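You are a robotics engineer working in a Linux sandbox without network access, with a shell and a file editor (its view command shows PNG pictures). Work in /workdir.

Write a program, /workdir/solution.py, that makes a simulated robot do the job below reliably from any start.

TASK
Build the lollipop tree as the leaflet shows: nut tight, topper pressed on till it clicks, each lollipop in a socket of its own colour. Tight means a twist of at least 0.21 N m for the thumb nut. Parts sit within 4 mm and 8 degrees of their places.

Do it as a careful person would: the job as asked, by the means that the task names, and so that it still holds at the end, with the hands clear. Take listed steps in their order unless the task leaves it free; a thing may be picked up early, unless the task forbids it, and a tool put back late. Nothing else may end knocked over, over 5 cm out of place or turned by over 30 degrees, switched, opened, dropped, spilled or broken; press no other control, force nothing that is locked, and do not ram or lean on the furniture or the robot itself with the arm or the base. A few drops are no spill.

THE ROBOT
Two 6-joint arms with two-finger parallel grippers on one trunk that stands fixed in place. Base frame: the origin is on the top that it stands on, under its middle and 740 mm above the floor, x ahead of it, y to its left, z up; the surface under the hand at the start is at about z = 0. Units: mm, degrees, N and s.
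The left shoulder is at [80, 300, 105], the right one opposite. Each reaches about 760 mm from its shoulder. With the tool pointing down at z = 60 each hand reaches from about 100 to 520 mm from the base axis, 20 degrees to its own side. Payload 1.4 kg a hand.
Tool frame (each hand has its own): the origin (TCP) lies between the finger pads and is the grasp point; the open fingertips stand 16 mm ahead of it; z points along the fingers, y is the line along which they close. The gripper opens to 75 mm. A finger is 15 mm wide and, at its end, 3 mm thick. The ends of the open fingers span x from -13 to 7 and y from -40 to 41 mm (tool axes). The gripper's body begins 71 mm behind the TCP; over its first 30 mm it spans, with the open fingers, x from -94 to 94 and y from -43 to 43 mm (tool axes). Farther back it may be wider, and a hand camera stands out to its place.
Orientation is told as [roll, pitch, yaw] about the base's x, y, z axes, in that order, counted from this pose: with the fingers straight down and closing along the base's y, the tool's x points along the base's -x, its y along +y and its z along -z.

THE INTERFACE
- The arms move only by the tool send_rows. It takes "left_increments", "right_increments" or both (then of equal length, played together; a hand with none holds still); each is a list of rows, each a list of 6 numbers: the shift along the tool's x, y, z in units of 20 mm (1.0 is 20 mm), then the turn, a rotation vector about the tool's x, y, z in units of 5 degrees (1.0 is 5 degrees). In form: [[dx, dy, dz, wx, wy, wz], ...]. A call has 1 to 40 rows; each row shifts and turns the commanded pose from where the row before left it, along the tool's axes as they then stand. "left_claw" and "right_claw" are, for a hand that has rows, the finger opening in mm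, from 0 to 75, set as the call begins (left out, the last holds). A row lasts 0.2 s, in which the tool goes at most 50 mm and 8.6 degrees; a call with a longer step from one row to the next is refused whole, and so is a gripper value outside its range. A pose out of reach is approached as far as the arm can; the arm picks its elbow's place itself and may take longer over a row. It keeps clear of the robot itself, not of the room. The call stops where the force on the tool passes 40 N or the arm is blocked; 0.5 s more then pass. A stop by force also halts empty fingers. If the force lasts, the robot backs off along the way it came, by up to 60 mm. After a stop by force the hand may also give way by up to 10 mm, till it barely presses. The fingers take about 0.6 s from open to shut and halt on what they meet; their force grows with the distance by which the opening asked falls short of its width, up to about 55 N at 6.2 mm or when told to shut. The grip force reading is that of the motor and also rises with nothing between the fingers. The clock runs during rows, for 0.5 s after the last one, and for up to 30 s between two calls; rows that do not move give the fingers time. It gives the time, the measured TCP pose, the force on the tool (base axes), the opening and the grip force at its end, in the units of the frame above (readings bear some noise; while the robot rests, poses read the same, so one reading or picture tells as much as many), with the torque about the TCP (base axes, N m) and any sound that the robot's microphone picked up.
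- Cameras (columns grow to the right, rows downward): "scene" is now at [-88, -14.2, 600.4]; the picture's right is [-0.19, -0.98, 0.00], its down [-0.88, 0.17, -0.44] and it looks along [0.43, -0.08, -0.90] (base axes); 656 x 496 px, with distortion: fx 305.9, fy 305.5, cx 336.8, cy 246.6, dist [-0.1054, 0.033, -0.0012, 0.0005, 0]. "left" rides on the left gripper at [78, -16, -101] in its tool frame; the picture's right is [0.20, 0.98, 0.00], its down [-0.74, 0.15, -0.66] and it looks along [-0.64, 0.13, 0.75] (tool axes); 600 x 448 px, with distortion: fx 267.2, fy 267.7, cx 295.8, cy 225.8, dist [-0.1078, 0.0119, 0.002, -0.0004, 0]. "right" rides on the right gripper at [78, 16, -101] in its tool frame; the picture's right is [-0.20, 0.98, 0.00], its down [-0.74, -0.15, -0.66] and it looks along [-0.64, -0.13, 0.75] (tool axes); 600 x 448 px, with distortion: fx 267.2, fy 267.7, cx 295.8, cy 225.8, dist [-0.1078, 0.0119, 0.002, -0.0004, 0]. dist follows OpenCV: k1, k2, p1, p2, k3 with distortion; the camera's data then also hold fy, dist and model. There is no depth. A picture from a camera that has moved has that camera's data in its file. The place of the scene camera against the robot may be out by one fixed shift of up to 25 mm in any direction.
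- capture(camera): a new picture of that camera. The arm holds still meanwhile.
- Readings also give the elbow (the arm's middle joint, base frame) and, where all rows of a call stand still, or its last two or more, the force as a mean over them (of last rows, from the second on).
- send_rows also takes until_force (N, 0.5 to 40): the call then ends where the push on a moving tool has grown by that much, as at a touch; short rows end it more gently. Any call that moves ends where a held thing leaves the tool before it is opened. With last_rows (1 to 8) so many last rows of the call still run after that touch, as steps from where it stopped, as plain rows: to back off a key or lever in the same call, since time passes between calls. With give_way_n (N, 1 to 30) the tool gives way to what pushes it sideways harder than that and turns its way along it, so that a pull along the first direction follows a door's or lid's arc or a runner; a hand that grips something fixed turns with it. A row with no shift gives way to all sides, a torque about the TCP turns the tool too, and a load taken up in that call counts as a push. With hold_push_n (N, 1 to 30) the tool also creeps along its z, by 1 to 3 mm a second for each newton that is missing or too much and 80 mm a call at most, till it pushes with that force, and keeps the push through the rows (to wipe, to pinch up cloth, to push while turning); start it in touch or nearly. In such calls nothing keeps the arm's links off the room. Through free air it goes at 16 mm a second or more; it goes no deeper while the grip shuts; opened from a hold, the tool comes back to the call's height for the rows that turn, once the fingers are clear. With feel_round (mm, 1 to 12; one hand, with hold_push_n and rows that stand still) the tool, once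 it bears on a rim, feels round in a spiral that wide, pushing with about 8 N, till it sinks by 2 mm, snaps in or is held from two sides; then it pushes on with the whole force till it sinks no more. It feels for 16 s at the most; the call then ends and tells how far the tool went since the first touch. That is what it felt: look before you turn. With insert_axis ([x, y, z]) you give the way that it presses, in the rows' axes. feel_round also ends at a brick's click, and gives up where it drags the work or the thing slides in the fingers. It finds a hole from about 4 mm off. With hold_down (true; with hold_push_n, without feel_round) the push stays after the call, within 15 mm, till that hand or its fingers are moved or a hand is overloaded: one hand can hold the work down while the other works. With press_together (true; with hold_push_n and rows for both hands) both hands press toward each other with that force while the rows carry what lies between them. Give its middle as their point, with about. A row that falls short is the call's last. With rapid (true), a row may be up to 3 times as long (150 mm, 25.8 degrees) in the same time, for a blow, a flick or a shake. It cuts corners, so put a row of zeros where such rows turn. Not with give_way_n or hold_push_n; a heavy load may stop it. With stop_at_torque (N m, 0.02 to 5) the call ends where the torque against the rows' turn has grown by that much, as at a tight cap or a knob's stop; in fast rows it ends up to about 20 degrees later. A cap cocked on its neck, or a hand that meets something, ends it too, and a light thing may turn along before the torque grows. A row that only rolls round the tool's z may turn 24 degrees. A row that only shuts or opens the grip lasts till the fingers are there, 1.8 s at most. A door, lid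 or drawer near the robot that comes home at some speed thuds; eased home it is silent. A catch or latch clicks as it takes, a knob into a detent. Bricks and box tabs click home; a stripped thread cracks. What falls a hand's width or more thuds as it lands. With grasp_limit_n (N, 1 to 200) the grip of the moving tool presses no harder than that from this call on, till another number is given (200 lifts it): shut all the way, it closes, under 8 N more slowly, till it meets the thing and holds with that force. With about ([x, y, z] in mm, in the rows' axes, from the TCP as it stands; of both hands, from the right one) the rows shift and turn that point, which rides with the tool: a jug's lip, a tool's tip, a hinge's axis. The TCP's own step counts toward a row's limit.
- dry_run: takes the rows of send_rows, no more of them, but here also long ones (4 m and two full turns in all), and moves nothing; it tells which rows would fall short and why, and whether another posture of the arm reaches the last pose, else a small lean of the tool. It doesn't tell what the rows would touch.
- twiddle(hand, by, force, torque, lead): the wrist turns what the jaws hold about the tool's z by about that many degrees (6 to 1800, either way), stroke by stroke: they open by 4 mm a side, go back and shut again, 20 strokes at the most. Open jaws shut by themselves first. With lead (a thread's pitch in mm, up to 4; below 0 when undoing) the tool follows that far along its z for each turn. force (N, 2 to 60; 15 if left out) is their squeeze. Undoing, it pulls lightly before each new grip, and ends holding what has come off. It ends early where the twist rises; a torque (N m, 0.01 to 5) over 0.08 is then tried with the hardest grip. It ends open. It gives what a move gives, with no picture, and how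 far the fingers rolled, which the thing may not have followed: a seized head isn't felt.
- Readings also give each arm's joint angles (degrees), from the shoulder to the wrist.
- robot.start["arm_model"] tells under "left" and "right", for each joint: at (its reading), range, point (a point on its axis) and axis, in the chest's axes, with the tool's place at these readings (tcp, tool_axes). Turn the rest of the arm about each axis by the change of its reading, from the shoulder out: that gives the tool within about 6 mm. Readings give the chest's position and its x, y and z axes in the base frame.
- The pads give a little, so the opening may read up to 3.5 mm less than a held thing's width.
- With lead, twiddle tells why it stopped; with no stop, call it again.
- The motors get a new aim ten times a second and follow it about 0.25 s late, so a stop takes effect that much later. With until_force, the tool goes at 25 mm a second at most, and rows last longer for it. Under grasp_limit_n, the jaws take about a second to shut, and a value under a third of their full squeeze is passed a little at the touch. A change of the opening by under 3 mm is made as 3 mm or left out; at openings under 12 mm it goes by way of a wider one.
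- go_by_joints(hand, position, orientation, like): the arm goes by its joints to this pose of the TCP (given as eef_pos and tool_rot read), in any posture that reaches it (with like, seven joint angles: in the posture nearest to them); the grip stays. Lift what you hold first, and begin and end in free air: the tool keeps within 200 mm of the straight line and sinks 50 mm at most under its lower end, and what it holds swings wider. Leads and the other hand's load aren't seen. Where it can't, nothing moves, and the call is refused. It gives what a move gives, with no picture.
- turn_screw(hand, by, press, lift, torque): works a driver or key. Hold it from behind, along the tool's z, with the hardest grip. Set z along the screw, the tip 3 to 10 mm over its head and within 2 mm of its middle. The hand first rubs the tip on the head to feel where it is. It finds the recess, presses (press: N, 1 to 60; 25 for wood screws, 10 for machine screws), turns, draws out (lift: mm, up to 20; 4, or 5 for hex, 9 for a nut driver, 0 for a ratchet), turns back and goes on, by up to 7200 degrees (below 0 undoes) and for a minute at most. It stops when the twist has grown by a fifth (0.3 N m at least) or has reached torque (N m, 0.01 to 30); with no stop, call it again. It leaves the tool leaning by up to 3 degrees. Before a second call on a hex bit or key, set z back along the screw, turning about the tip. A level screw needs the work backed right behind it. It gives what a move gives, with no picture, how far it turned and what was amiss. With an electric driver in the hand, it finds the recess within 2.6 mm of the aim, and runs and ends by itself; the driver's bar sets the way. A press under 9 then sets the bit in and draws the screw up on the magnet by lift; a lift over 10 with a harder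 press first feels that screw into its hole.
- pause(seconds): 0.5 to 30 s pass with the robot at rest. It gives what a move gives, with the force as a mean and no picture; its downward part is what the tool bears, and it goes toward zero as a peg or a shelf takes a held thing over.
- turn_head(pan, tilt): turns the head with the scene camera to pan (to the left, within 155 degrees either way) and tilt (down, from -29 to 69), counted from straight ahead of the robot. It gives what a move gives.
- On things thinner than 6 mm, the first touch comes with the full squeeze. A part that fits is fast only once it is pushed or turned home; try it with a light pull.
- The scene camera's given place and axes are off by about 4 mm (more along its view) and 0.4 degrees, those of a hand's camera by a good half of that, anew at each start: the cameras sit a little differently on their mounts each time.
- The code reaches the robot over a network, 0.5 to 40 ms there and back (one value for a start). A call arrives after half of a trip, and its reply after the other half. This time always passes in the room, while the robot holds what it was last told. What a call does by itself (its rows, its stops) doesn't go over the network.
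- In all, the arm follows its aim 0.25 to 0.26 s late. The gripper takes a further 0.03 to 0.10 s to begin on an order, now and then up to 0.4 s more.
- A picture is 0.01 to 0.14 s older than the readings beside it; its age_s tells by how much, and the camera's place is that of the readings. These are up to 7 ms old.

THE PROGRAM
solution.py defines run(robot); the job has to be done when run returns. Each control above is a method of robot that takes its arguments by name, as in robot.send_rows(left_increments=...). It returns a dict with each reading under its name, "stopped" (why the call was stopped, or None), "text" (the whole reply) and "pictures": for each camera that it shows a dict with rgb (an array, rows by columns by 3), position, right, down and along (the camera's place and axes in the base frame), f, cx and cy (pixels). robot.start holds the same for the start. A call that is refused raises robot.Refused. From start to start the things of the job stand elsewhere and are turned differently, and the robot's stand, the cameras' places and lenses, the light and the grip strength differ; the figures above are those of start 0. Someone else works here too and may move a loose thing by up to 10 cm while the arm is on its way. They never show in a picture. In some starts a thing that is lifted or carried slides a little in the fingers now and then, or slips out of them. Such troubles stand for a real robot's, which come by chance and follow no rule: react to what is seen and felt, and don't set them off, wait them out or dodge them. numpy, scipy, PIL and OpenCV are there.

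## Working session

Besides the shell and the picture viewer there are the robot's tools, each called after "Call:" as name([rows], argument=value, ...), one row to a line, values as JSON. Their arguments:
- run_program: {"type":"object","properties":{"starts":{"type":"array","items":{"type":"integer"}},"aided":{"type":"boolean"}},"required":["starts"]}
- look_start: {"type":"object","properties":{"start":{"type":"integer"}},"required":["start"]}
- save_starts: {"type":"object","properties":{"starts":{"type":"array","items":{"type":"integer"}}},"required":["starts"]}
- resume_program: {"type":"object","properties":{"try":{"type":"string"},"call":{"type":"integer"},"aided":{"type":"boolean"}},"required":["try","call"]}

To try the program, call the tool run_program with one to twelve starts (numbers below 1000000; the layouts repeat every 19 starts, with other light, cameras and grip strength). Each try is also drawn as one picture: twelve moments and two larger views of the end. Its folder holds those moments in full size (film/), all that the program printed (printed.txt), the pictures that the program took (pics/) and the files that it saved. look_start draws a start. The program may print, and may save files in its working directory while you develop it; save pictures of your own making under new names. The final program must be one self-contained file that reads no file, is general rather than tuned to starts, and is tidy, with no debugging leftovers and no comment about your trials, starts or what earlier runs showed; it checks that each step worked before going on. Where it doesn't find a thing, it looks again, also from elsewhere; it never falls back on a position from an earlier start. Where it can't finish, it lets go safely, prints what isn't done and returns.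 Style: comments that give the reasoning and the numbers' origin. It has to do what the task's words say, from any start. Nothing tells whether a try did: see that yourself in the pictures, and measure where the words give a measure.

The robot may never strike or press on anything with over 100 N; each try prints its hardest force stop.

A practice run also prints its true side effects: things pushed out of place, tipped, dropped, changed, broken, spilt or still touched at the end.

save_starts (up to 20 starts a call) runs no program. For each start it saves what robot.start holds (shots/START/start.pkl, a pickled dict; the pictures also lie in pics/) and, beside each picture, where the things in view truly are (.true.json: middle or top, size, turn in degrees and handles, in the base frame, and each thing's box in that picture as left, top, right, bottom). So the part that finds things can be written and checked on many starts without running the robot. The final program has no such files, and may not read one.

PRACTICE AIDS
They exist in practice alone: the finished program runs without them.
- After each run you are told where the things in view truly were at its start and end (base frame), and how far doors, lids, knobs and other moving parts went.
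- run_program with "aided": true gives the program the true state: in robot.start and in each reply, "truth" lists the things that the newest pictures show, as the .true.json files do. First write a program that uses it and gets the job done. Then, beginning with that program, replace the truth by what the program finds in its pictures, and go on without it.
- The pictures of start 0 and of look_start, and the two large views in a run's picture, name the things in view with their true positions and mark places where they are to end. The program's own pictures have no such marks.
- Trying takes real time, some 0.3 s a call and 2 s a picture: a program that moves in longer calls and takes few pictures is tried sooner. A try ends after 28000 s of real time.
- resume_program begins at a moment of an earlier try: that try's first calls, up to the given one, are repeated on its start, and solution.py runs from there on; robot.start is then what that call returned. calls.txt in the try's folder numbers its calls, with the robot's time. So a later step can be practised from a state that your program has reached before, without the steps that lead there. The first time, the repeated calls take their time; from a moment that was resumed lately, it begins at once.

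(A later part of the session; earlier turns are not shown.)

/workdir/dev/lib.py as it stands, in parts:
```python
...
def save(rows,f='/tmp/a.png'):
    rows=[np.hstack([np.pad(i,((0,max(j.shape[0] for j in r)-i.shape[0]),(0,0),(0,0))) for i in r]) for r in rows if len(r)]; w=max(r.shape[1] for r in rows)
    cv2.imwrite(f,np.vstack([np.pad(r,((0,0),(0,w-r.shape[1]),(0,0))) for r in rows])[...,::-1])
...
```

Call:
run_program(starts=[40,41,43,44,45,46,47,48,49,50,58,171])

```text
start 40: the program ran to its end; ended at 2161 s after 1266 calls; force stops 0; side effects: none; picture: runs/069_start40/film.png
truly, at the start (base frame, mm): short sleeve middle [425.0, 16.0, 11.0], turned 164.0 degrees; long sleeve middle [223.0, 279.0, 23.0], turned -40.0 degrees; large tier middle [348.0, 337.0, 15.0], turned -89.0 degrees; small tier middle [157.0, 93.0, 15.0], turned 105.0 degrees; red lollipop middle [264.0, 606.0, 9.0], turned -57.0 degrees; yellow lollipop middle [298.0, -390.0, 9.0], turned 141.0 degrees; red lollipop middle [532.0, -162.0, 9.0], turned 33.0 degrees; yellow lollipop middle [549.0, 505.0, 9.0], turned -5.0 degrees; red lollipop middle [274.0, -299.0, 9.0], turned 94.0 degrees; yellow lollipop middle [279.0, -121.0, 9.0], turned 89.0 degrees; red lollipop middle [187.0, 353.0, 8.0], turned 159.0 degrees; yellow lollipop middle [136.0, 416.0, 9.0], turned -153.0 degrees; green lollipop middle [280.0, -41.0, 9.0], turned -38.0 degrees; purple lollipop middle [555.0, 448.0, 9.0], turned -77.0 degrees; orange lollipop middle [410.0, -129.0, 9.0], turned 41.0 degrees; green lollipop middle [501.0, 599.0, 9.0], turned -114.0 degrees
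truly, at the end (base frame, mm): large tier middle [312.0, 125.0, 59.0], turned 90.0 degrees; small tier middle [312.0, 125.0, 120.0], turned -91.0 degrees; red lollipop middle [397.0, 125.0, 94.0], turned -14.0 degrees; yellow lollipop middle [252.0, 185.0, 94.0], turned 161.0 degrees; red lollipop middle [312.0, 40.0, 94.0], turned 112.0 degrees; yellow lollipop middle [252.0, 64.0, 94.0], turned 43.0 degrees; red lollipop middle [227.0, 124.0, 94.0], turned -167.0 degrees; yellow lollipop middle [373.0, 65.0, 94.0], turned 143.0 degrees; red lollipop middle [311.0, 210.0, 94.0], turned 108.0 degrees; yellow lollipop middle [372.0, 185.0, 94.0], turned 54.0 degrees; green lollipop middle [312.0, 71.0, 155.0], turned 77.0 degrees; purple lollipop middle [359.0, 97.0, 155.0], turned 59.0 degrees; orange lollipop middle [264.0, 98.0, 155.0], turned 150.0 degrees; green lollipop middle [313.0, 180.0, 155.0], turned 109.0 degrees; purple lollipop middle [265.0, 154.0, 155.0], turned 167.0 degrees; orange lollipop middle [360.0, 152.0, 155.0], turned 180.0 degrees
The tree is built.

start 41: the program ran to its end; ended at 2206 s after 1257 calls; force stops 0; side effects: none; picture: runs/069_start41/film.png
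truly, at the start (base frame, mm): short sleeve middle [441.0, 7.0, 11.0], turned 8.0 degrees; long sleeve middle [417.0, 288.0, 23.0], turned -114.0 degrees; large tier middle [292.0, 247.0, 15.0], turned -87.0 degrees; small tier middle [357.0, -130.0, 15.0], turned -166.0 degrees; red lollipop middle [482.0, 401.0, 9.0], turned -67.0 degrees; yellow lollipop middle [162.0, -224.0, 9.0], turned -96.0 degrees; red lollipop middle [215.0, -324.0, 8.0], turned -9.0 degrees; yellow lollipop middle [91.0, 151.0, 9.0], turned 30.0 degrees; red lollipop middle [135.0, -73.0, 9.0], turned -138.0 degrees; yellow lollipop middle [296.0, -261.0, 8.0], turned -101.0 degrees; red lollipop middle [407.0, 520.0, 9.0], turned -78.0 degrees; yellow lollipop middle [448.0, 170.0, 9.0], turned 91.0 degrees; green lollipop middle [236.0, -233.0, 8.0], turned 96.0 degrees; purple lollipop middle [228.0, 443.0, 8.0], turned 134.0 degrees; orange lollipop middle [491.0, -271.0, 9.0], turned 71.0 degrees; green lollipop middle [477.0, 258.0, 9.0], turned -12.0 degrees
truly, at the end (base frame, mm): long sleeve middle [305.0, 33.0, 82.0], turned 162.0 degrees; large tier middle [305.0, 34.0, 59.0], turned -101.0 degrees; small tier middle [305.0, 33.0, 120.0], turned -101.0 degrees; red lollipop middle [389.0, 18.0, 94.0], turned 39.0 degrees; yellow lollipop middle [353.0, -37.0, 94.0], turned -2.0 degrees; red lollipop middle [289.0, -50.0, 94.0], turned 135.0 degrees; yellow lollipop middle [257.0, 104.0, 94.0], turned 98.0 degrees; red lollipop middle [222.0, 50.0, 94.0], turned -24.0 degrees; yellow lollipop middle [235.0, -14.0, 94.0], turned -36.0 degrees; red lollipop middle [321.0, 117.0, 94.0], turned 9.0 degrees; yellow lollipop middle [376.0, 82.0, 94.0], turned 9.0 degrees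; green lollipop middle [296.0, -21.0, 155.0], turned 51.0 degrees; purple lollipop middle [263.0, 69.0, 155.0], turned -75.0 degrees; orange lollipop middle [357.0, 52.0, 155.0], turned 174.0 degrees; green lollipop middle [315.0, 88.0, 155.0], turned 93.0 degrees; purple lollipop middle [347.0, -3.0, 155.0], turned 161.0 degrees
Trying again: the fingers missed the nut.
Trying again: the yellow lollipop slipped out of the fingers.
Trying again: the red lollipop slipped out of the fingers.
The tree is built.

start 43: the program ran to its end; ended at 2304 s after 1252 calls; force stops 0; side effects: none; picture: runs/069_start43/film.png
truly, at the start (base frame, mm): short sleeve middle [153.0, -207.0, 11.0], turned -40.0 degrees; long sleeve middle [585.0, 162.0, 23.0], turned -142.0 degrees; large tier middle [294.0, 34.0, 15.0], turned 179.0 degrees; small tier middle [210.0, -355.0, 15.0], turned 35.0 degrees; red lollipop middle [150.0, -99.0, 9.0], turned 117.0 degrees; yellow lollipop middle [446.0, -284.0, 9.0], turned -22.0 degrees; red lollipop middle [499.0, -509.0, 9.0], turned -158.0 degrees; yellow lollipop middle [169.0, 198.0, 9.0], turned -149.0 degrees; red lollipop middle [383.0, -679.0, 9.0], turned -38.0 degrees; yellow lollipop middle [331.0, -587.0, 8.0], turned -57.0 degrees; red lollipop middle [416.0, -4.0, 9.0], turned 1.0 degrees; yellow lollipop middle [489.0, 93.0, 9.0], turned -104.0 degrees; green lollipop middle [360.0, -397.0, 9.0], turned -163.0 degrees; purple lollipop middle [506.0, 250.0, 9.0], turned 41.0 degrees; orange lollipop middle [189.0, -558.0, 9.0], turned -39.0 degrees; green lollipop middle [309.0, 285.0, 9.0], turned 96.0 degrees
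truly, at the end (base frame, mm): large tier middle [312.0, -175.0, 59.0], turned -91.0 degrees; small tier middle [312.0, -175.0, 120.0], turned 89.0 degrees; red lollipop middle [310.0, -260.0, 94.0], turned 138.0 degrees; yellow lollipop middle [250.0, -234.0, 94.0], turned 54.0 degrees; red lollipop middle [397.0, -177.0, 94.0], turned 60.0 degrees; yellow lollipop middle [253.0, -113.0, 94.0], turned 2.0 degrees; red lollipop middle [314.0, -90.0, 94.0], turned 72.0 degrees; yellow lollipop middle [370.0, -237.0, 94.0], turned 116.0 degrees; red lollipop middle [227.0, -173.0, 94.0], turned -160.0 degrees; yellow lollipop middle [374.0, -116.0, 94.0], turned 105.0 degrees; green lollipop middle [313.0, -120.0, 155.0], turned 126.0 degrees; purple lollipop middle [265.0, -146.0, 155.0], turned 41.0 degrees; orange lollipop middle [264.0, -201.0, 155.0], turned 63.0 degrees; green lollipop middle [311.0, -230.0, 155.0], turned 54.0 degrees; purple lollipop middle [359.0, -203.0, 155.0], turned 93.0 degrees; orange lollipop middle [361.0, -148.0, 155.0], turned 60.0 degrees
The tree is built.

start 44: the program ran to its end; ended at 2200 s after 1249 calls; force stops 0; side effects: none; picture: runs/069_start44/film.png
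truly, at the start (base frame, mm): short sleeve middle [560.0, 486.0, 11.0], turned -179.0 degrees; long sleeve middle [460.0, 394.0, 23.0], turned 104.0 degrees; large tier middle [285.0, 433.0, 15.0], turned -86.0 degrees; small tier middle [264.0, 41.0, 15.0], turned -70.0 degrees; red lollipop middle [96.0, 565.0, 9.0], turned -22.0 degrees; yellow lollipop middle [497.0, 86.0, 8.0], turned -27.0 degrees; red lollipop middle [115.0, -62.0, 9.0], turned -164.0 degrees; yellow lollipop middle [442.0, 464.0, 9.0], turned 133.0 degrees; red lollipop middle [475.0, -81.0, 9.0], turned -108.0 degrees; yellow lollipop middle [539.0, -158.0, 9.0], turned 93.0 degrees; red lollipop middle [512.0, 489.0, 9.0], turned 14.0 degrees; yellow lollipop middle [299.0, 623.0, 23.0], turned -47.0 degrees; green lollipop middle [435.0, 165.0, 9.0], turned -178.0 degrees; purple lollipop middle [443.0, 675.0, 8.0], turned 42.0 degrees; orange lollipop middle [254.0, -272.0, 9.0], turned 28.0 degrees; green lollipop middle [445.0, 293.0, 9.0], turned 116.0 degrees
truly, at the end (base frame, mm): large tier middle [312.0, 225.0, 59.0], turned 88.0 degrees; small tier middle [312.0, 225.0, 120.0], turned 88.0 degrees; red lollipop middle [316.0, 310.0, 94.0], turned 80.0 degrees; yellow lollipop middle [374.0, 283.0, 94.0], turned 92.0 degrees; red lollipop middle [397.0, 222.0, 94.0], turned 152.0 degrees; yellow lollipop middle [249.0, 168.0, 94.0], turned 68.0 degrees; red lollipop middle [227.0, 229.0, 94.0], turned 169.0 degrees; yellow lollipop middle [370.0, 162.0, 94.0], turned -171.0 degrees; red lollipop middle [308.0, 140.0, 94.0], turned 88.0 degrees; yellow lollipop middle [254.0, 288.0, 94.0], turned -31.0 degrees; green lollipop middle [310.0, 170.0, 155.0], turned 68.0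 degrees; purple lollipop middle [359.0, 196.0, 155.0], turned 78.0 degrees; orange lollipop middle [263.0, 199.0, 155.0], turned 149.0 degrees; green lollipop middle [315.0, 280.0, 155.0], turned 38.0 degrees; purple lollipop middle [266.0, 255.0, 155.0], turned 175.0 degrees; orange lollipop middle [361.0, 250.0, 155.0], turned 27.0 degrees
The tree is built.

start 45: the program ran to its end; ended at 2132 s after 1187 calls; force stops 0; side effects: none; picture: runs/069_start45/film.png
truly, at the start (base frame, mm): short sleeve middle [469.0, 509.0, 11.0], turned 121.0 degrees; long sleeve middle [417.0, 323.0, 23.0], turned 100.0 degrees; large tier middle [220.0, 332.0, 15.0], turned 174.0 degrees; small tier middle [285.0, -24.0, 15.0], turned -10.0 degrees; red lollipop middle [543.0, 431.0, 9.0], turned -169.0 degrees; yellow lollipop middle [126.0, -136.0, 9.0], turned 93.0 degrees; red lollipop middle [448.0, -323.0, 9.0], turned 131.0 degrees; yellow lollipop middle [473.0, 379.0, 9.0], turned 0.0 degrees; red lollipop middle [547.0, -178.0, 9.0], turned 133.0 degrees; yellow lollipop middle [148.0, -15.0, 9.0], turned 60.0 degrees; red lollipop middle [423.0, 249.0, 9.0], turned 121.0 degrees; yellow lollipop middle [305.0, 614.0, 9.0], turned 144.0 degrees; green lollipop middle [435.0, -21.0, 9.0], turned 116.0 degrees; purple lollipop middle [175.0, 548.0, 9.0], turned 156.0 degrees; orange lollipop middle [208.0, -346.0, 9.0], turned -26.0 degrees; green lollipop middle [345.0, 238.0, 9.0], turned 44.0 degrees
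truly, at the end (base frame, mm): large tier middle [312.0, 125.0, 59.0], turned -92.0 degrees; small tier middle [312.0, 126.0, 120.0], turned -92.0 degrees; red lollipop middle [227.0, 128.0, 94.0], turned -2.0 degrees; yellow lollipop middle [370.0, 63.0, 94.0], turned 120.0 degrees; red lollipop middle [314.0, 210.0, 94.0], turned 125.0 degrees; yellow lollipop middle [374.0, 184.0, 94.0], turned 60.0 degrees; red lollipop middle [309.0, 40.0, 94.0], turned -174.0 degrees; yellow lollipop middle [253.0, 187.0, 94.0], turned -177.0 degrees; red lollipop middle [397.0, 123.0, 94.0], turned 33.0 degrees; yellow lollipop middle [250.0, 67.0, 94.0], turned 65.0 degrees; green lollipop middle [314.0, 181.0, 155.0], turned 45.0 degrees; purple lollipop middle [265.0, 155.0, 155.0], turned 121.0 degrees; orange lollipop middle [360.0, 152.0, 155.0], turned 174.0 degrees; green lollipop middle [309.0, 71.0, 155.0], turned 71.0 degrees; purple lollipop middle [358.0, 96.0, 155.0], turned 58.0 degrees; orange lollipop middle [263.0, 100.0, 155.0], turned 84.0 degrees
The tree is built.

start 46: the program ran to its end; ended at 2221 s after 1231 calls; force stops 0; side effects: none; picture: runs/069_start46/film.png
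truly, at the start (base frame, mm): short sleeve middle [385.0, -169.0, 11.0], turned -16.0 degrees; long sleeve middle [425.0, 320.0, 23.0], turned -93.0 degrees; large tier middle [289.0, 232.0, 15.0], turned -88.0 degrees; small tier middle [295.0, -155.0, 15.0], turned -89.0 degrees; red lollipop middle [269.0, 514.0, 9.0], turned 70.0 degrees; yellow lollipop middle [476.0, -385.0, 9.0], turned 40.0 degrees; red lollipop middle [234.0, -440.0, 9.0], turned 85.0 degrees; yellow lollipop middle [619.0, 362.0, 9.0], turned -3.0 degrees; red lollipop middle [345.0, -360.0, 8.0], turned -102.0 degrees; yellow lollipop middle [432.0, 6.0, 9.0], turned 63.0 degrees; red lollipop middle [517.0, 320.0, 9.0], turned 167.0 degrees; yellow lollipop middle [393.0, 518.0, 9.0], turned 5.0 degrees; green lollipop middle [113.0, -59.0, 9.0], turned -109.0 degrees; purple lollipop middle [438.0, 237.0, 9.0], turned 85.0 degrees; orange lollipop middle [477.0, -165.0, 9.0], turned 4.0 degrees; green lollipop middle [435.0, 156.0, 9.0], turned 56.0 degrees
truly, at the end (base frame, mm): large tier middle [312.0, 25.0, 59.0], turned -91.0 degrees; small tier middle [312.0, 25.0, 120.0], turned -91.0 degrees; red lollipop middle [397.0, 23.0, 94.0], turned 26.0 degrees; yellow lollipop middle [371.0, -36.0, 94.0], turned 108.0 degrees; red lollipop middle [313.0, 110.0, 94.0], turned 106.0 degrees; yellow lollipop middle [251.0, -35.0, 94.0], turned 57.0 degrees; red lollipop middle [227.0, 26.0, 94.0], turned 149.0 degrees; yellow lollipop middle [252.0, 86.0, 94.0], turned 143.0 degrees; red lollipop middle [311.0, -60.0, 94.0], turned 90.0 degrees; yellow lollipop middle [373.0, 84.0, 94.0], turned 33.0 degrees; green lollipop middle [313.0, 80.0, 155.0], turned 47.0 degrees;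 purple lollipop middle [265.0, 54.0, 155.0], turned 7.0 degrees; orange lollipop middle [264.0, -2.0, 155.0], turned 145.0 degrees; green lollipop middle [311.0, -30.0, 155.0], turned 17.0 degrees; purple lollipop middle [359.0, -4.0, 155.0], turned 161.0 degrees; orange lollipop middle [361.0, 51.0, 155.0], turned 131.0 degrees
Trying again: the large tier slipped out of the fingers.
The tree is built.

start 47: the program ran to its end; ended at 2181 s after 1237 calls; force stops 0; side effects: none; picture: runs/069_start47/film.png
truly, at the start (base frame, mm): short sleeve middle [417.0, 474.0, 11.0], turned -165.0 degrees; long sleeve middle [471.0, 99.0, 23.0], turned 82.0 degrees; large tier middle [228.0, 321.0, 15.0], turned -78.0 degrees; small tier middle [161.0, -80.0, 15.0], turned 9.0 degrees; red lollipop middle [520.0, 418.0, 9.0], turned -110.0 degrees; yellow lollipop middle [492.0, -128.0, 9.0], turned -70.0 degrees; red lollipop middle [467.0, -12.0, 9.0], turned 21.0 degrees; yellow lollipop middle [419.0, 603.0, 9.0], turned -53.0 degrees; red lollipop middle [348.0, -336.0, 9.0], turned 47.0 degrees; yellow lollipop middle [225.0, -270.0, 9.0], turned 64.0 degrees; red lollipop middle [131.0, 534.0, 9.0], turned 169.0 degrees; yellow lollipop middle [266.0, 626.0, 8.0], turned -75.0 degrees; green lollipop middle [303.0, -7.0, 9.0], turned 82.0 degrees; purple lollipop middle [400.0, 274.0, 9.0], turned 155.0 degrees; orange lollipop middle [271.0, -147.0, 9.0], turned 76.0 degrees; green lollipop middle [430.0, 325.0, 9.0], turned -122.0 degrees
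truly, at the end (base frame, mm): long sleeve middle [312.0, 124.0, 82.0], turned 100.0 degrees; large tier middle [312.0, 125.0, 59.0], turned 89.0 degrees; small tier middle [312.0, 125.0, 120.0], turned 89.0 degrees; red lollipop middle [311.0, 40.0, 94.0], turned 86.0 degrees; yellow lollipop middle [253.0, 186.0, 94.0], turned 135.0 degrees; red lollipop middle [227.0, 126.0, 94.0], turned -172.0 degrees; yellow lollipop middle [372.0, 65.0, 94.0], turned 73.0 degrees; red lollipop middle [314.0, 210.0, 94.0], turned 115.0 degrees; yellow lollipop middle [251.0, 66.0, 94.0], turned 174.0 degrees; red lollipop middle [397.0, 124.0, 94.0], turned -9.0 degrees; yellow lollipop middle [373.0, 185.0, 94.0], turned -129.0 degrees; green lollipop middle [313.0, 180.0, 155.0], turned 164.0 degrees; purple lollipop middle [359.0, 96.0, 155.0], turned 98.0 degrees; orange lollipop middle [264.0, 99.0, 155.0], turned 54.0 degrees; green lollipop middle [311.0, 70.0, 155.0], turned 76.0 degrees; purple lollipop middle [265.0, 154.0, 155.0], turned 164.0 degrees
The tree is built.

start 48: the program ran to its end; ended at 2201 s after 1252 calls; force stops 0; side effects: none; picture: runs/069_start48/film.png
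truly, at the start (base frame, mm): short sleeve middle [460.0, 441.0, 11.0], turned 121.0 degrees; long sleeve middle [575.0, 394.0, 23.0], turned 111.0 degrees; large tier middle [327.0, 355.0, 15.0], turned -91.0 degrees; small tier middle [341.0, -86.0, 15.0], turned 173.0 degrees; red lollipop middle [531.0, 480.0, 9.0], turned -168.0 degrees; yellow lollipop middle [312.0, -344.0, 9.0], turned 70.0 degrees; red lollipop middle [442.0, -14.0, 9.0], turned 178.0 degrees; yellow lollipop middle [187.0, 283.0, 9.0], turned -177.0 degrees; red lollipop middle [460.0, 100.0, 9.0], turned -110.0 degrees; yellow lollipop middle [114.0, -92.0, 9.0], turned 36.0 degrees; red lollipop middle [488.0, 574.0, 9.0], turned 136.0 degrees; yellow lollipop middle [311.0, 632.0, 9.0], turned -112.0 degrees; green lollipop middle [306.0, -273.0, 23.0], turned 151.0 degrees; purple lollipop middle [165.0, 570.0, 9.0], turned -58.0 degrees; orange lollipop middle [466.0, -253.0, 8.0], turned 125.0 degrees; green lollipop middle [466.0, 253.0, 9.0], turned 22.0 degrees
truly, at the end (base frame, mm): large tier middle [312.0, 125.0, 59.0], turned 89.0 degrees; small tier middle [312.0, 125.0, 120.0], turned -92.0 degrees; red lollipop middle [397.0, 124.0, 94.0], turned 15.0 degrees; yellow lollipop middle [372.0, 64.0, 94.0], turned 147.0 degrees; red lollipop middle [314.0, 210.0, 94.0], turned 48.0 degrees; yellow lollipop middle [373.0, 185.0, 94.0], turned 63.0 degrees; red lollipop middle [227.0, 127.0, 94.0], turned 7.0 degrees; yellow lollipop middle [253.0, 187.0, 94.0], turned 159.0 degrees; red lollipop middle [311.0, 40.0, 94.0], turned 102.0 degrees; yellow lollipop middle [251.0, 66.0, 94.0], turned 69.0 degrees; green lollipop middle [314.0, 181.0, 155.0], turned 103.0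 degrees; purple lollipop middle [265.0, 154.0, 155.0], turned 7.0 degrees; orange lollipop middle [361.0, 151.0, 155.0], turned -131.0 degrees; green lollipop middle [310.0, 70.0, 155.0], turned 60.0 degrees; purple lollipop middle [359.0, 96.0, 155.0], turned 161.0 degrees; orange lollipop middle [263.0, 100.0, 155.0], turned -23.0 degrees
Trying again: the yellow lollipop doesn't go into its place.
The tree is built.

start 49: the program ran to its end; ended at 695 s after 280 calls; force stops 0; side effects: none; picture: runs/069_start49/film.png
truly, at the start (base frame, mm): short sleeve middle [390.0, -58.0, 11.0], turned 7.0 degrees; long sleeve middle [481.0, -52.0, 23.0], turned 132.0 degrees; large tier middle [258.0, 0.0, 15.0], turned 1.0 degrees; small tier middle [297.0, -347.0, 15.0], turned -87.0 degrees; red lollipop middle [514.0, 291.0, 9.0], turned 0.0 degrees; yellow lollipop middle [297.0, -656.0, 9.0], turned -85.0 degrees; red lollipop middle [345.0, -439.0, 9.0], turned 95.0 degrees; yellow lollipop middle [453.0, 68.0, 9.0], turned -86.0 degrees; red lollipop middle [492.0, -260.0, 13.0], turned -51.0 degrees; red lollipop middle [412.0, 148.0, 9.0], turned 24.0 degrees; yellow lollipop middle [220.0, 129.0, 9.0], turned -40.0 degrees; green lollipop middle [170.0, -153.0, 9.0], turned 179.0 degrees; purple lollipop middle [175.0, 200.0, 23.0], turned 129.0 degrees; orange lollipop middle [486.0, -612.0, 9.0], turned -147.0 degrees; green lollipop middle [602.0, 106.0, 9.0], turned -90.0 degrees; purple lollipop middle [166.0, -510.0, 9.0], turned -143.0 degrees
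truly, at the end (base frame, mm): large tier middle [312.0, -175.0, 59.0], turned 88.0 degrees; small tier middle [312.0, -175.0, 120.0], turned 89.0 degrees; red lollipop middle [514.0, 291.0, 9.0], turned 0.0 degrees; yellow lollipop middle [297.0, -656.0, 9.0], turned -85.0 degrees; red lollipop middle [345.0, -439.0, 9.0], turned 95.0 degrees; yellow lollipop middle [453.0, 68.0, 9.0], turned -86.0 degrees; red lollipop middle [492.0, -259.0, 11.0], turned -50.0 degrees; red lollipop middle [412.0, 148.0, 9.0], turned 24.0 degrees; yellow lollipop middle [220.0, 129.0, 9.0], turned -40.0 degrees; green lollipop middle [170.0, -153.0, 9.0], turned 179.0 degrees; purple lollipop middle [175.0, 200.0, 23.0], turned 129.0 degrees; orange lollipop middle [486.0, -612.0, 9.0], turned -147.0 degrees; green lollipop middle [602.0, 106.0, 9.0], turned -90.0 degrees; purple lollipop middle [166.0, -510.0, 9.0], turned -143.0 degrees; orange lollipop middle [539.0, -457.0, 9.0], turned -28.0 degrees; thumb nut middle [312.0, -175.0, 128.0], turned -74.0 degrees
Trying again: the nut slipped out of the fingers.
Trying again: the nut isn't in its seat.
Trying again: the nut couldn't be found or taken.
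Trying again: the nut couldn't be found or taken.
Trying again: the nut couldn't be found or taken.
Giving up: the nut couldn't be found or taken.
Not done: the nut; the topper; the lower lollipops; the upper lollipops

start 50: the program ran to its end; ended at 2002 s after 1096 calls; force stops 0; side effects: none; picture: runs/069_start50/film.png
truly, at the start (base frame, mm): short sleeve middle [435.0, -169.0, 11.0], turned 145.0 degrees; long sleeve middle [347.0, -29.0, 23.0], turned 94.0 degrees; large tier middle [206.0, 44.0, 15.0], turned -168.0 degrees; small tier middle [212.0, -390.0, 15.0], turned 14.0 degrees; red lollipop middle [378.0, 80.0, 9.0], turned 101.0 degrees; yellow lollipop middle [307.0, -634.0, 9.0], turned -93.0 degrees; red lollipop middle [448.0, -634.0, 9.0], turned 166.0 degrees; yellow lollipop middle [493.0, 210.0, 9.0], turned -6.0 degrees; red lollipop middle [454.0, -470.0, 9.0], turned 179.0 degrees; red lollipop middle [436.0, -44.0, 9.0], turned 26.0 degrees; yellow lollipop middle [164.0, 181.0, 9.0], turned 172.0 degrees; green lollipop middle [190.0, -148.0, 9.0], turned -176.0 degrees; purple lollipop middle [348.0, 310.0, 9.0], turned 142.0 degrees; orange lollipop middle [58.0, -460.0, 9.0], turned 38.0 degrees; green lollipop middle [539.0, 112.0, 9.0], turned -91.0 degrees; purple lollipop middle [165.0, -631.0, 9.0], turned -106.0 degrees
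truly, at the end (base frame, mm): large tier middle [312.0, -175.0, 59.0], turned -92.0 degrees; small tier middle [312.0, -175.0, 120.0], turned 88.0 degrees; red lollipop middle [315.0, -90.0, 94.0], turned 31.0 degrees; yellow lollipop middle [370.0, -237.0, 94.0], turned 121.0 degrees; red lollipop middle [227.0, -173.0, 94.0], turned -166.0 degrees; yellow lollipop middle [254.0, -113.0, 94.0], turned 16.0 degrees; red lollipop middle [310.0, -260.0, 94.0], turned 133.0 degrees; yellow lollipop middle [374.0, -116.0, 94.0], turned 21.0 degrees; red lollipop middle [397.0, -178.0, 94.0], turned 173.0 degrees; yellow lollipop middle [250.0, -233.0, 94.0], turned 5.0 degrees; green lollipop middle [311.0, -230.0, 155.0], turned 63.0 degrees; purple lollipop middle [266.0, -145.0, 155.0], turned 16.0 degrees; orange lollipop middle [263.0, -201.0, 155.0], turned 67.0 degrees; green lollipop middle [313.0, -120.0, 155.0], turned 27.0 degrees; purple lollipop middle [359.0, -204.0, 155.0], turned 105.0 degrees; orange lollipop middle [360.0, -149.0, 155.0], turned 171.0 degrees
The tree is built.

start 58: the program ran to its end; ended at 1988 s after 1126 calls; force stops 0; side effects: none; picture: runs/069_start58/film.png
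truly, at the start (base frame, mm): short sleeve middle [444.0, -15.0, 11.0], turned 132.0 degrees; long sleeve middle [458.0, 39.0, 23.0], turned 174.0 degrees; large tier middle [302.0, 40.0, 15.0], turned -90.0 degrees; small tier middle [279.0, -363.0, 15.0], turned -2.0 degrees; red lollipop middle [222.0, 326.0, 9.0], turned 124.0 degrees; yellow lollipop middle [107.0, -451.0, 9.0], turned 173.0 degrees; red lollipop middle [450.0, -247.0, 9.0], turned -73.0 degrees; yellow lollipop middle [150.0, 66.0, 9.0], turned 105.0 degrees; red lollipop middle [451.0, -640.0, 9.0], turned -72.0 degrees; yellow lollipop middle [394.0, -340.0, 9.0], turned 62.0 degrees; red lollipop middle [319.0, 321.0, 9.0], turned 34.0 degrees; yellow lollipop middle [135.0, 175.0, 9.0], turned -46.0 degrees; green lollipop middle [296.0, -662.0, 9.0], turned -81.0 degrees; purple lollipop middle [453.0, 279.0, 9.0], turned 6.0 degrees; orange lollipop middle [144.0, -558.0, 9.0], turned 52.0 degrees; green lollipop middle [475.0, 141.0, 9.0], turned -67.0 degrees
truly, at the end (base frame, mm): long sleeve middle [313.0, -175.0, 82.0], turned -94.0 degrees; large tier middle [312.0, -175.0, 59.0], turned -91.0 degrees; small tier middle [312.0, -175.0, 120.0], turned -91.0 degrees; red lollipop middle [397.0, -177.0, 94.0], turned 14.0 degrees; yellow lollipop middle [253.0, -114.0, 94.0], turned 108.0 degrees; red lollipop middle [314.0, -90.0, 94.0], turned 103.0 degrees; yellow lollipop middle [371.0, -237.0, 94.0], turned 109.0 degrees; red lollipop middle [310.0, -260.0, 94.0], turned 114.0 degrees; yellow lollipop middle [374.0, -116.0, 94.0], turned 71.0 degrees; red lollipop middle [227.0, -173.0, 94.0], turned -8.0 degrees; yellow lollipop middle [251.0, -234.0, 94.0], turned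 57.0 degrees; green lollipop middle [310.0, -230.0, 155.0], turned 121.0 degrees; purple lollipop middle [359.0, -204.0, 155.0], turned -6.0 degrees; orange lollipop middle [360.0, -149.0, 155.0], turned 107.0 degrees; green lollipop middle [313.0, -120.0, 155.0], turned 16.0 degrees; purple lollipop middle [265.0, -146.0, 155.0], turned 175.0 degrees
The tree is built.

start 171: the program ran to its end; ended at 2151 s after 1194 calls; force stops 4, the hardest at 40 N; side effects: none; picture: runs/069_start171/film.png
truly, at the start (base frame, mm): short sleeve middle [485.0, 202.0, 11.0], turned -13.0 degrees; long sleeve middle [312.0, 422.0, 23.0], turned -7.0 degrees; large tier middle [325.0, 115.0, 15.0], turned -89.0 degrees; small tier middle [324.0, -253.0, 15.0], turned 13.0 degrees; red lollipop middle [141.0, -32.0, 9.0], turned 76.0 degrees; yellow lollipop middle [273.0, -493.0, 9.0], turned 78.0 degrees; red lollipop middle [259.0, -555.0, 9.0], turned 91.0 degrees; yellow lollipop middle [348.0, 326.0, 51.0], turned 108.0 degrees; red lollipop middle [180.0, -387.0, 9.0], turned 151.0 degrees; yellow lollipop middle [453.0, -32.0, 9.0], turned -5.0 degrees; red lollipop middle [167.0, 216.0, 9.0], turned -56.0 degrees; yellow lollipop middle [495.0, 290.0, 9.0], turned 19.0 degrees; green lollipop middle [130.0, -134.0, 9.0], turned -158.0 degrees; purple lollipop middle [82.0, 62.0, 9.0], turned 15.0 degrees; orange lollipop middle [112.0, -498.0, 9.0], turned -120.0 degrees; green lollipop middle [424.0, 395.0, 9.0], turned -146.0 degrees
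truly, at the end (base frame, mm): large tier middle [312.0, -75.0, 59.0], turned -91.0 degrees; small tier middle [312.0, -75.0, 120.0], turned 89.0 degrees; red lollipop middle [227.0, -75.0, 94.0], turned -32.0 degrees; yellow lollipop middle [373.0, -16.0, 94.0], turned 70.0 degrees; red lollipop middle [312.0, -160.0, 94.0], turned 64.0 degrees; yellow lollipop middle [252.0, -14.0, 94.0], turned 111.0 degrees; red lollipop middle [398.0, -76.0, 94.0], turned 154.0 degrees; yellow lollipop middle [372.0, -136.0, 94.0], turned 121.0 degrees; red lollipop middle [313.0, 10.0, 94.0], turned 53.0 degrees; yellow lollipop middle [251.0, -135.0, 94.0], turned 29.0 degrees; green lollipop middle [311.0, -130.0, 155.0], turned 58.0 degrees; purple lollipop middle [265.0, -47.0, 155.0], turned 54.0 degrees; orange lollipop middle [264.0, -102.0, 155.0], turned 176.0 degrees; green lollipop middle [313.0, -20.0, 155.0], turned 66.0 degrees; purple lollipop middle [359.0, -104.0, 155.0], turned 149.0 degrees; orange lollipop middle [360.0, -49.0, 155.0], turned 131.0 degrees
The tree is built.
```

View /workdir/runs/069_start49/film.png

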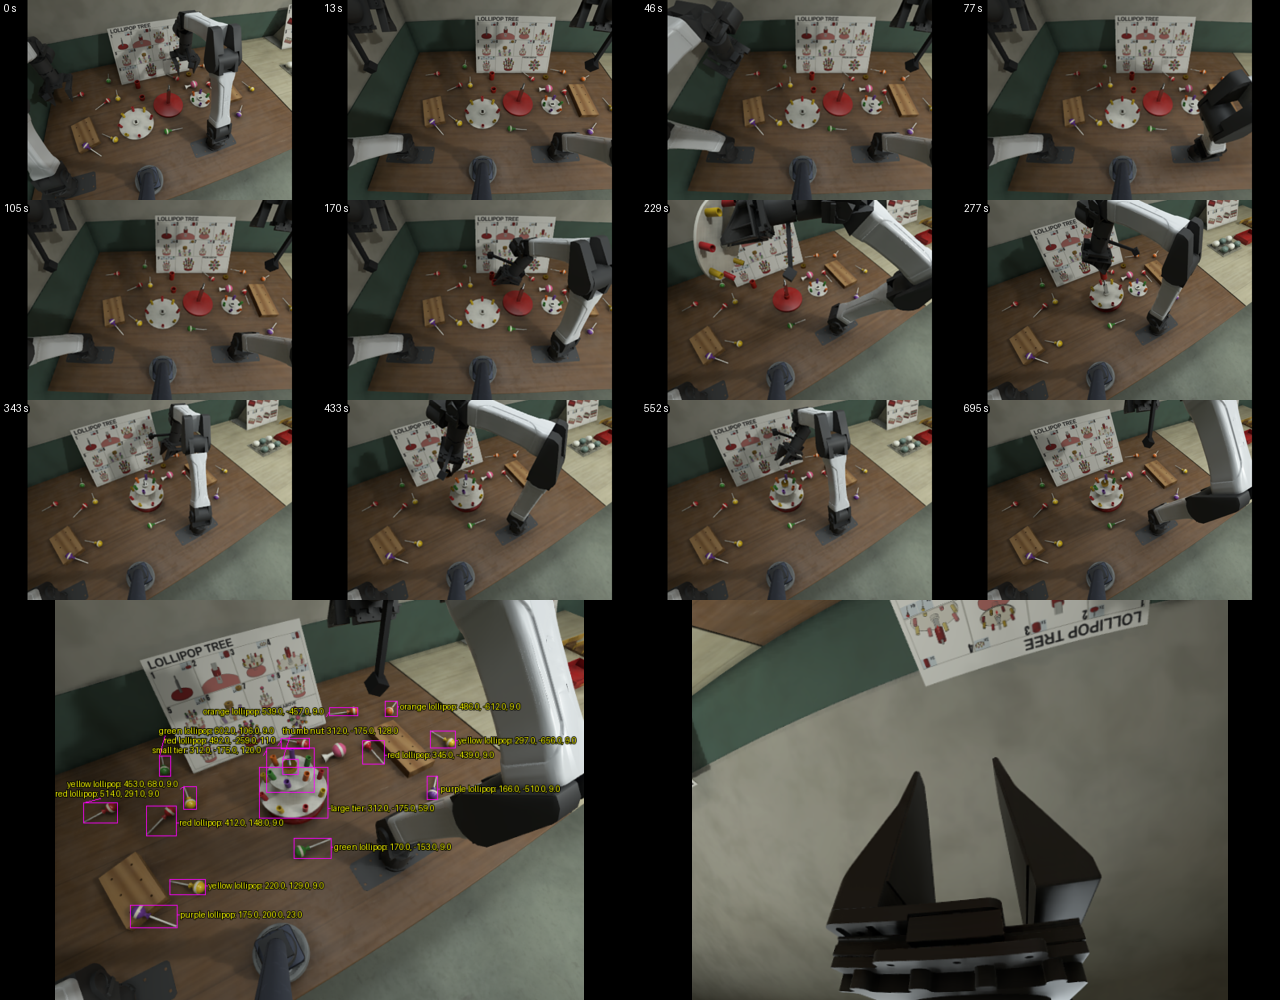

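```bash
cd /workdir; ls runs/069_start49; cat runs/069_start49/printed.txt; cat dev/calls.py; python dev/calls.py 069_start49 150 235 170
```

```text
calls.txt
film
film.png
pics
printed.txt
solution.py
Trying again: the nut slipped out of the fingers.
Trying again: the nut isn't in its seat.
Trying again: the nut couldn't be found or taken.
Trying again: the nut couldn't be found or taken.
Trying again: the nut couldn't be found or taken.
Giving up: the nut couldn't be found or taken.
Not done: the nut; the topper; the lower lollipops; the upper lollipops
import pickle,sys,numpy as np
np.set_printoptions(linewidth=200,suppress=True,precision=1)
L=pickle.load(open(f'/workdir/runs/{sys.argv[1]}/log.pkl','rb')); a,b=int(sys.argv[2]),int(sys.argv[3])
for i,(n,kw,r) in list(enumerate(L))[a:b]:
    if n!='send_rows': print(i,n,{k:v for k,v in kw.items()}); continue
    h='left' if 'left_increments' in kw else 'right'; o={k:v for k,v in kw.items() if 'incr' not in k}
    extra=[l for l in r['text'].split('\n') if not l.startswith(('left_','right_','clock','chest','head'))]
    print(i,h[0],len(kw[h+'_increments']),o,r['clock'],np.array(r[h+'_eef_pos']),np.array(r[h+'_wrist_force']),r[h+'_opening'],r['stopped'],' '.join(extra)[:int(sys.argv[4]) if len(sys.argv)>4 else 200])Traceback (most recent call last):
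  File "/workdir/dev/calls.py", line 3, in <module>
    L=pickle.load(open(f'/workdir/runs/{sys.argv[1]}/log.pkl','rb')); a,b=int(sys.argv[2]),int(sys.argv[3])
                  ~~~~^^^^^^^^^^^^^^^^^^^^^^^^^^^^^^^^^^^^^^^^^^^^^
FileNotFoundError: [Errno 2] No such file or directory: '/workdir/runs/069_start49/log.pkl'
```

```bash
cd /workdir && sed -n 150,235p runs/069_start49/calls.txt | cut -c1-220; ls runs/069_start49/pics | grep png | tail -n +50 | tr '\n' ' '
```

```text
150 299.9 s capture
151 301.8 s send_rows
152 303.1 s send_rows
153 304.2 s send_rows
154 306.5 s send_rows
155 315.1 s send_rows
156 322.0 s send_rows
157 322.0 s capture
158 323.0 s turn_head
159 323.0 s capture
160 324.3 s send_rows
161 325.2 s send_rows
162 326.2 s send_rows
163 327.5 s send_rows
164 329.8 s send_rows
165 330.7 s send_rows
166 331.8 s send_rows
167 333.5 s send_rows
168 333.5 s capture
169 334.9 s send_rows
170 342.8 s send_rows
171 342.8 s capture
172 344.6 s send_rows
173 346.1 s send_rows
174 347.8 s send_rows
175 350.1 s send_rows
176 355.3 s send_rows
177 359.4 s send_rows
178 364.1 s send_rows
179 364.1 s capture
180 368.0 s send_rows
181 368.0 s capture
182 372.8 s send_rows
183 377.4 s send_rows
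184 377.4 s capture
185 385.9 s send_rows
186 385.9 s capture
187 388.3 s send_rows
188 388.3 s capture
189 391.1 s send_rows
190 391.1 s capture
191 394.4 s send_rows
192 394.4 s capture
193 407.1 s send_rows
194 414.6 s send_rows
195 414.6 s capture
196 416.4 s send_rows
197 417.7 s send_rows
198 418.6 s send_rows
199 419.5 s send_rows
200 420.4 s send_rows
201 422.1 s send_rows
202 424.4 s send_rows
203 433.1 s send_rows
204 438.6 s send_rows
205 438.6 s capture
206 439.6 s turn_head
207 439.6 s capture
208 440.9 s send_rows
209 441.8 s send_rows
210 442.7 s send_rows
211 443.6 s send_rows
212 444.9 s send_rows
213 446.2 s send_rows
214 447.1 s send_rows
215 448.3 s send_rows
216 449.6 s send_rows
217 449.6 s capture
218 454.2 s send_rows
219 458.3 s send_rows
220 458.3 s capture
221 462.1 s send_rows
222 462.1 s capture
223 466.4 s send_rows
224 469.6 s send_rows
225 469.6 s capture
226 473.1 s send_rows
227 473.1 s capture
228 478.2 s send_rows
229 481.9 s send_rows
230 482.0 s capture
231 484.7 s send_rows
232 484.7 s capture
233 489.3 s send_rows
234 493.9 s send_rows
235 493.9 s capture
183_right.png 185_scene.png 194_right.png 198_right.png 207_left.png 209_left.png 212_right.png 215_right.png 217_right.png 219_right.png 221_right.png 225_right.png 236_right.png 238_scene.png 248_right.png 251_left.png 253_left.png 257_right.png 259_right.png 262_left.png 264_left.png 268_right.png 270_right.png 272_right.png 274_right.png 276_right.png 280_left.png 282_left.png 285_left.png 288_right.png 291_right.png 293_right.png 297_left.png 299_left.png 302_right.png 304_right.png 308_left.png 310_left.png 313_right.png 316_right.png 
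```

```bash
cd /workdir && cat dev/mont.py; python - <<'E'
from PIL import Image, ImageDraw
names="194_right 198_right 207_left 225_right 236_right 248_right 251_left 253_left 257_right".split()
W,H=600,448
M=Image.new('RGB',(3*W,3*H))
for i,n in enumerate(names):
    im=Image.open(f'runs/069_start49/pics/{n}.png').convert('RGB'); ImageDraw.Draw(im).text((5,5),n,fill=(255,255,0))
    M.paste(im,((i%3)*W,(i//3)*H))
M.save('/tmp/m49.png')
E
```

```text
import sys
from PIL import Image, ImageDraw
def mont(files,out,cols=3,scale=1.0,crop=None):
    ims=[Image.open(f).convert('RGB') for f in files]
    if crop: ims=[i.crop(crop) for i in ims]
    ims=[i.resize((int(i.width*scale),int(i.height*scale)),Image.LANCZOS) for i in ims]
    w=max(i.width for i in ims);h=max(i.height for i in ims)
    W=Image.new('RGB',(w*min(cols,len(ims)),h*((len(ims)+cols-1)//cols)))
    for j,im in enumerate(ims):
        ImageDraw.Draw(im).text((3,3),str(files[j]).split('/')[-1],fill=(0,255,255))
        W.paste(im,((j%cols)*w,(j//cols)*h))
    W.save(out)
if __name__=='__main__':
    mont(sys.argv[4:],sys.argv[1],int(sys.argv[2]),float(sys.argv[3]))
```

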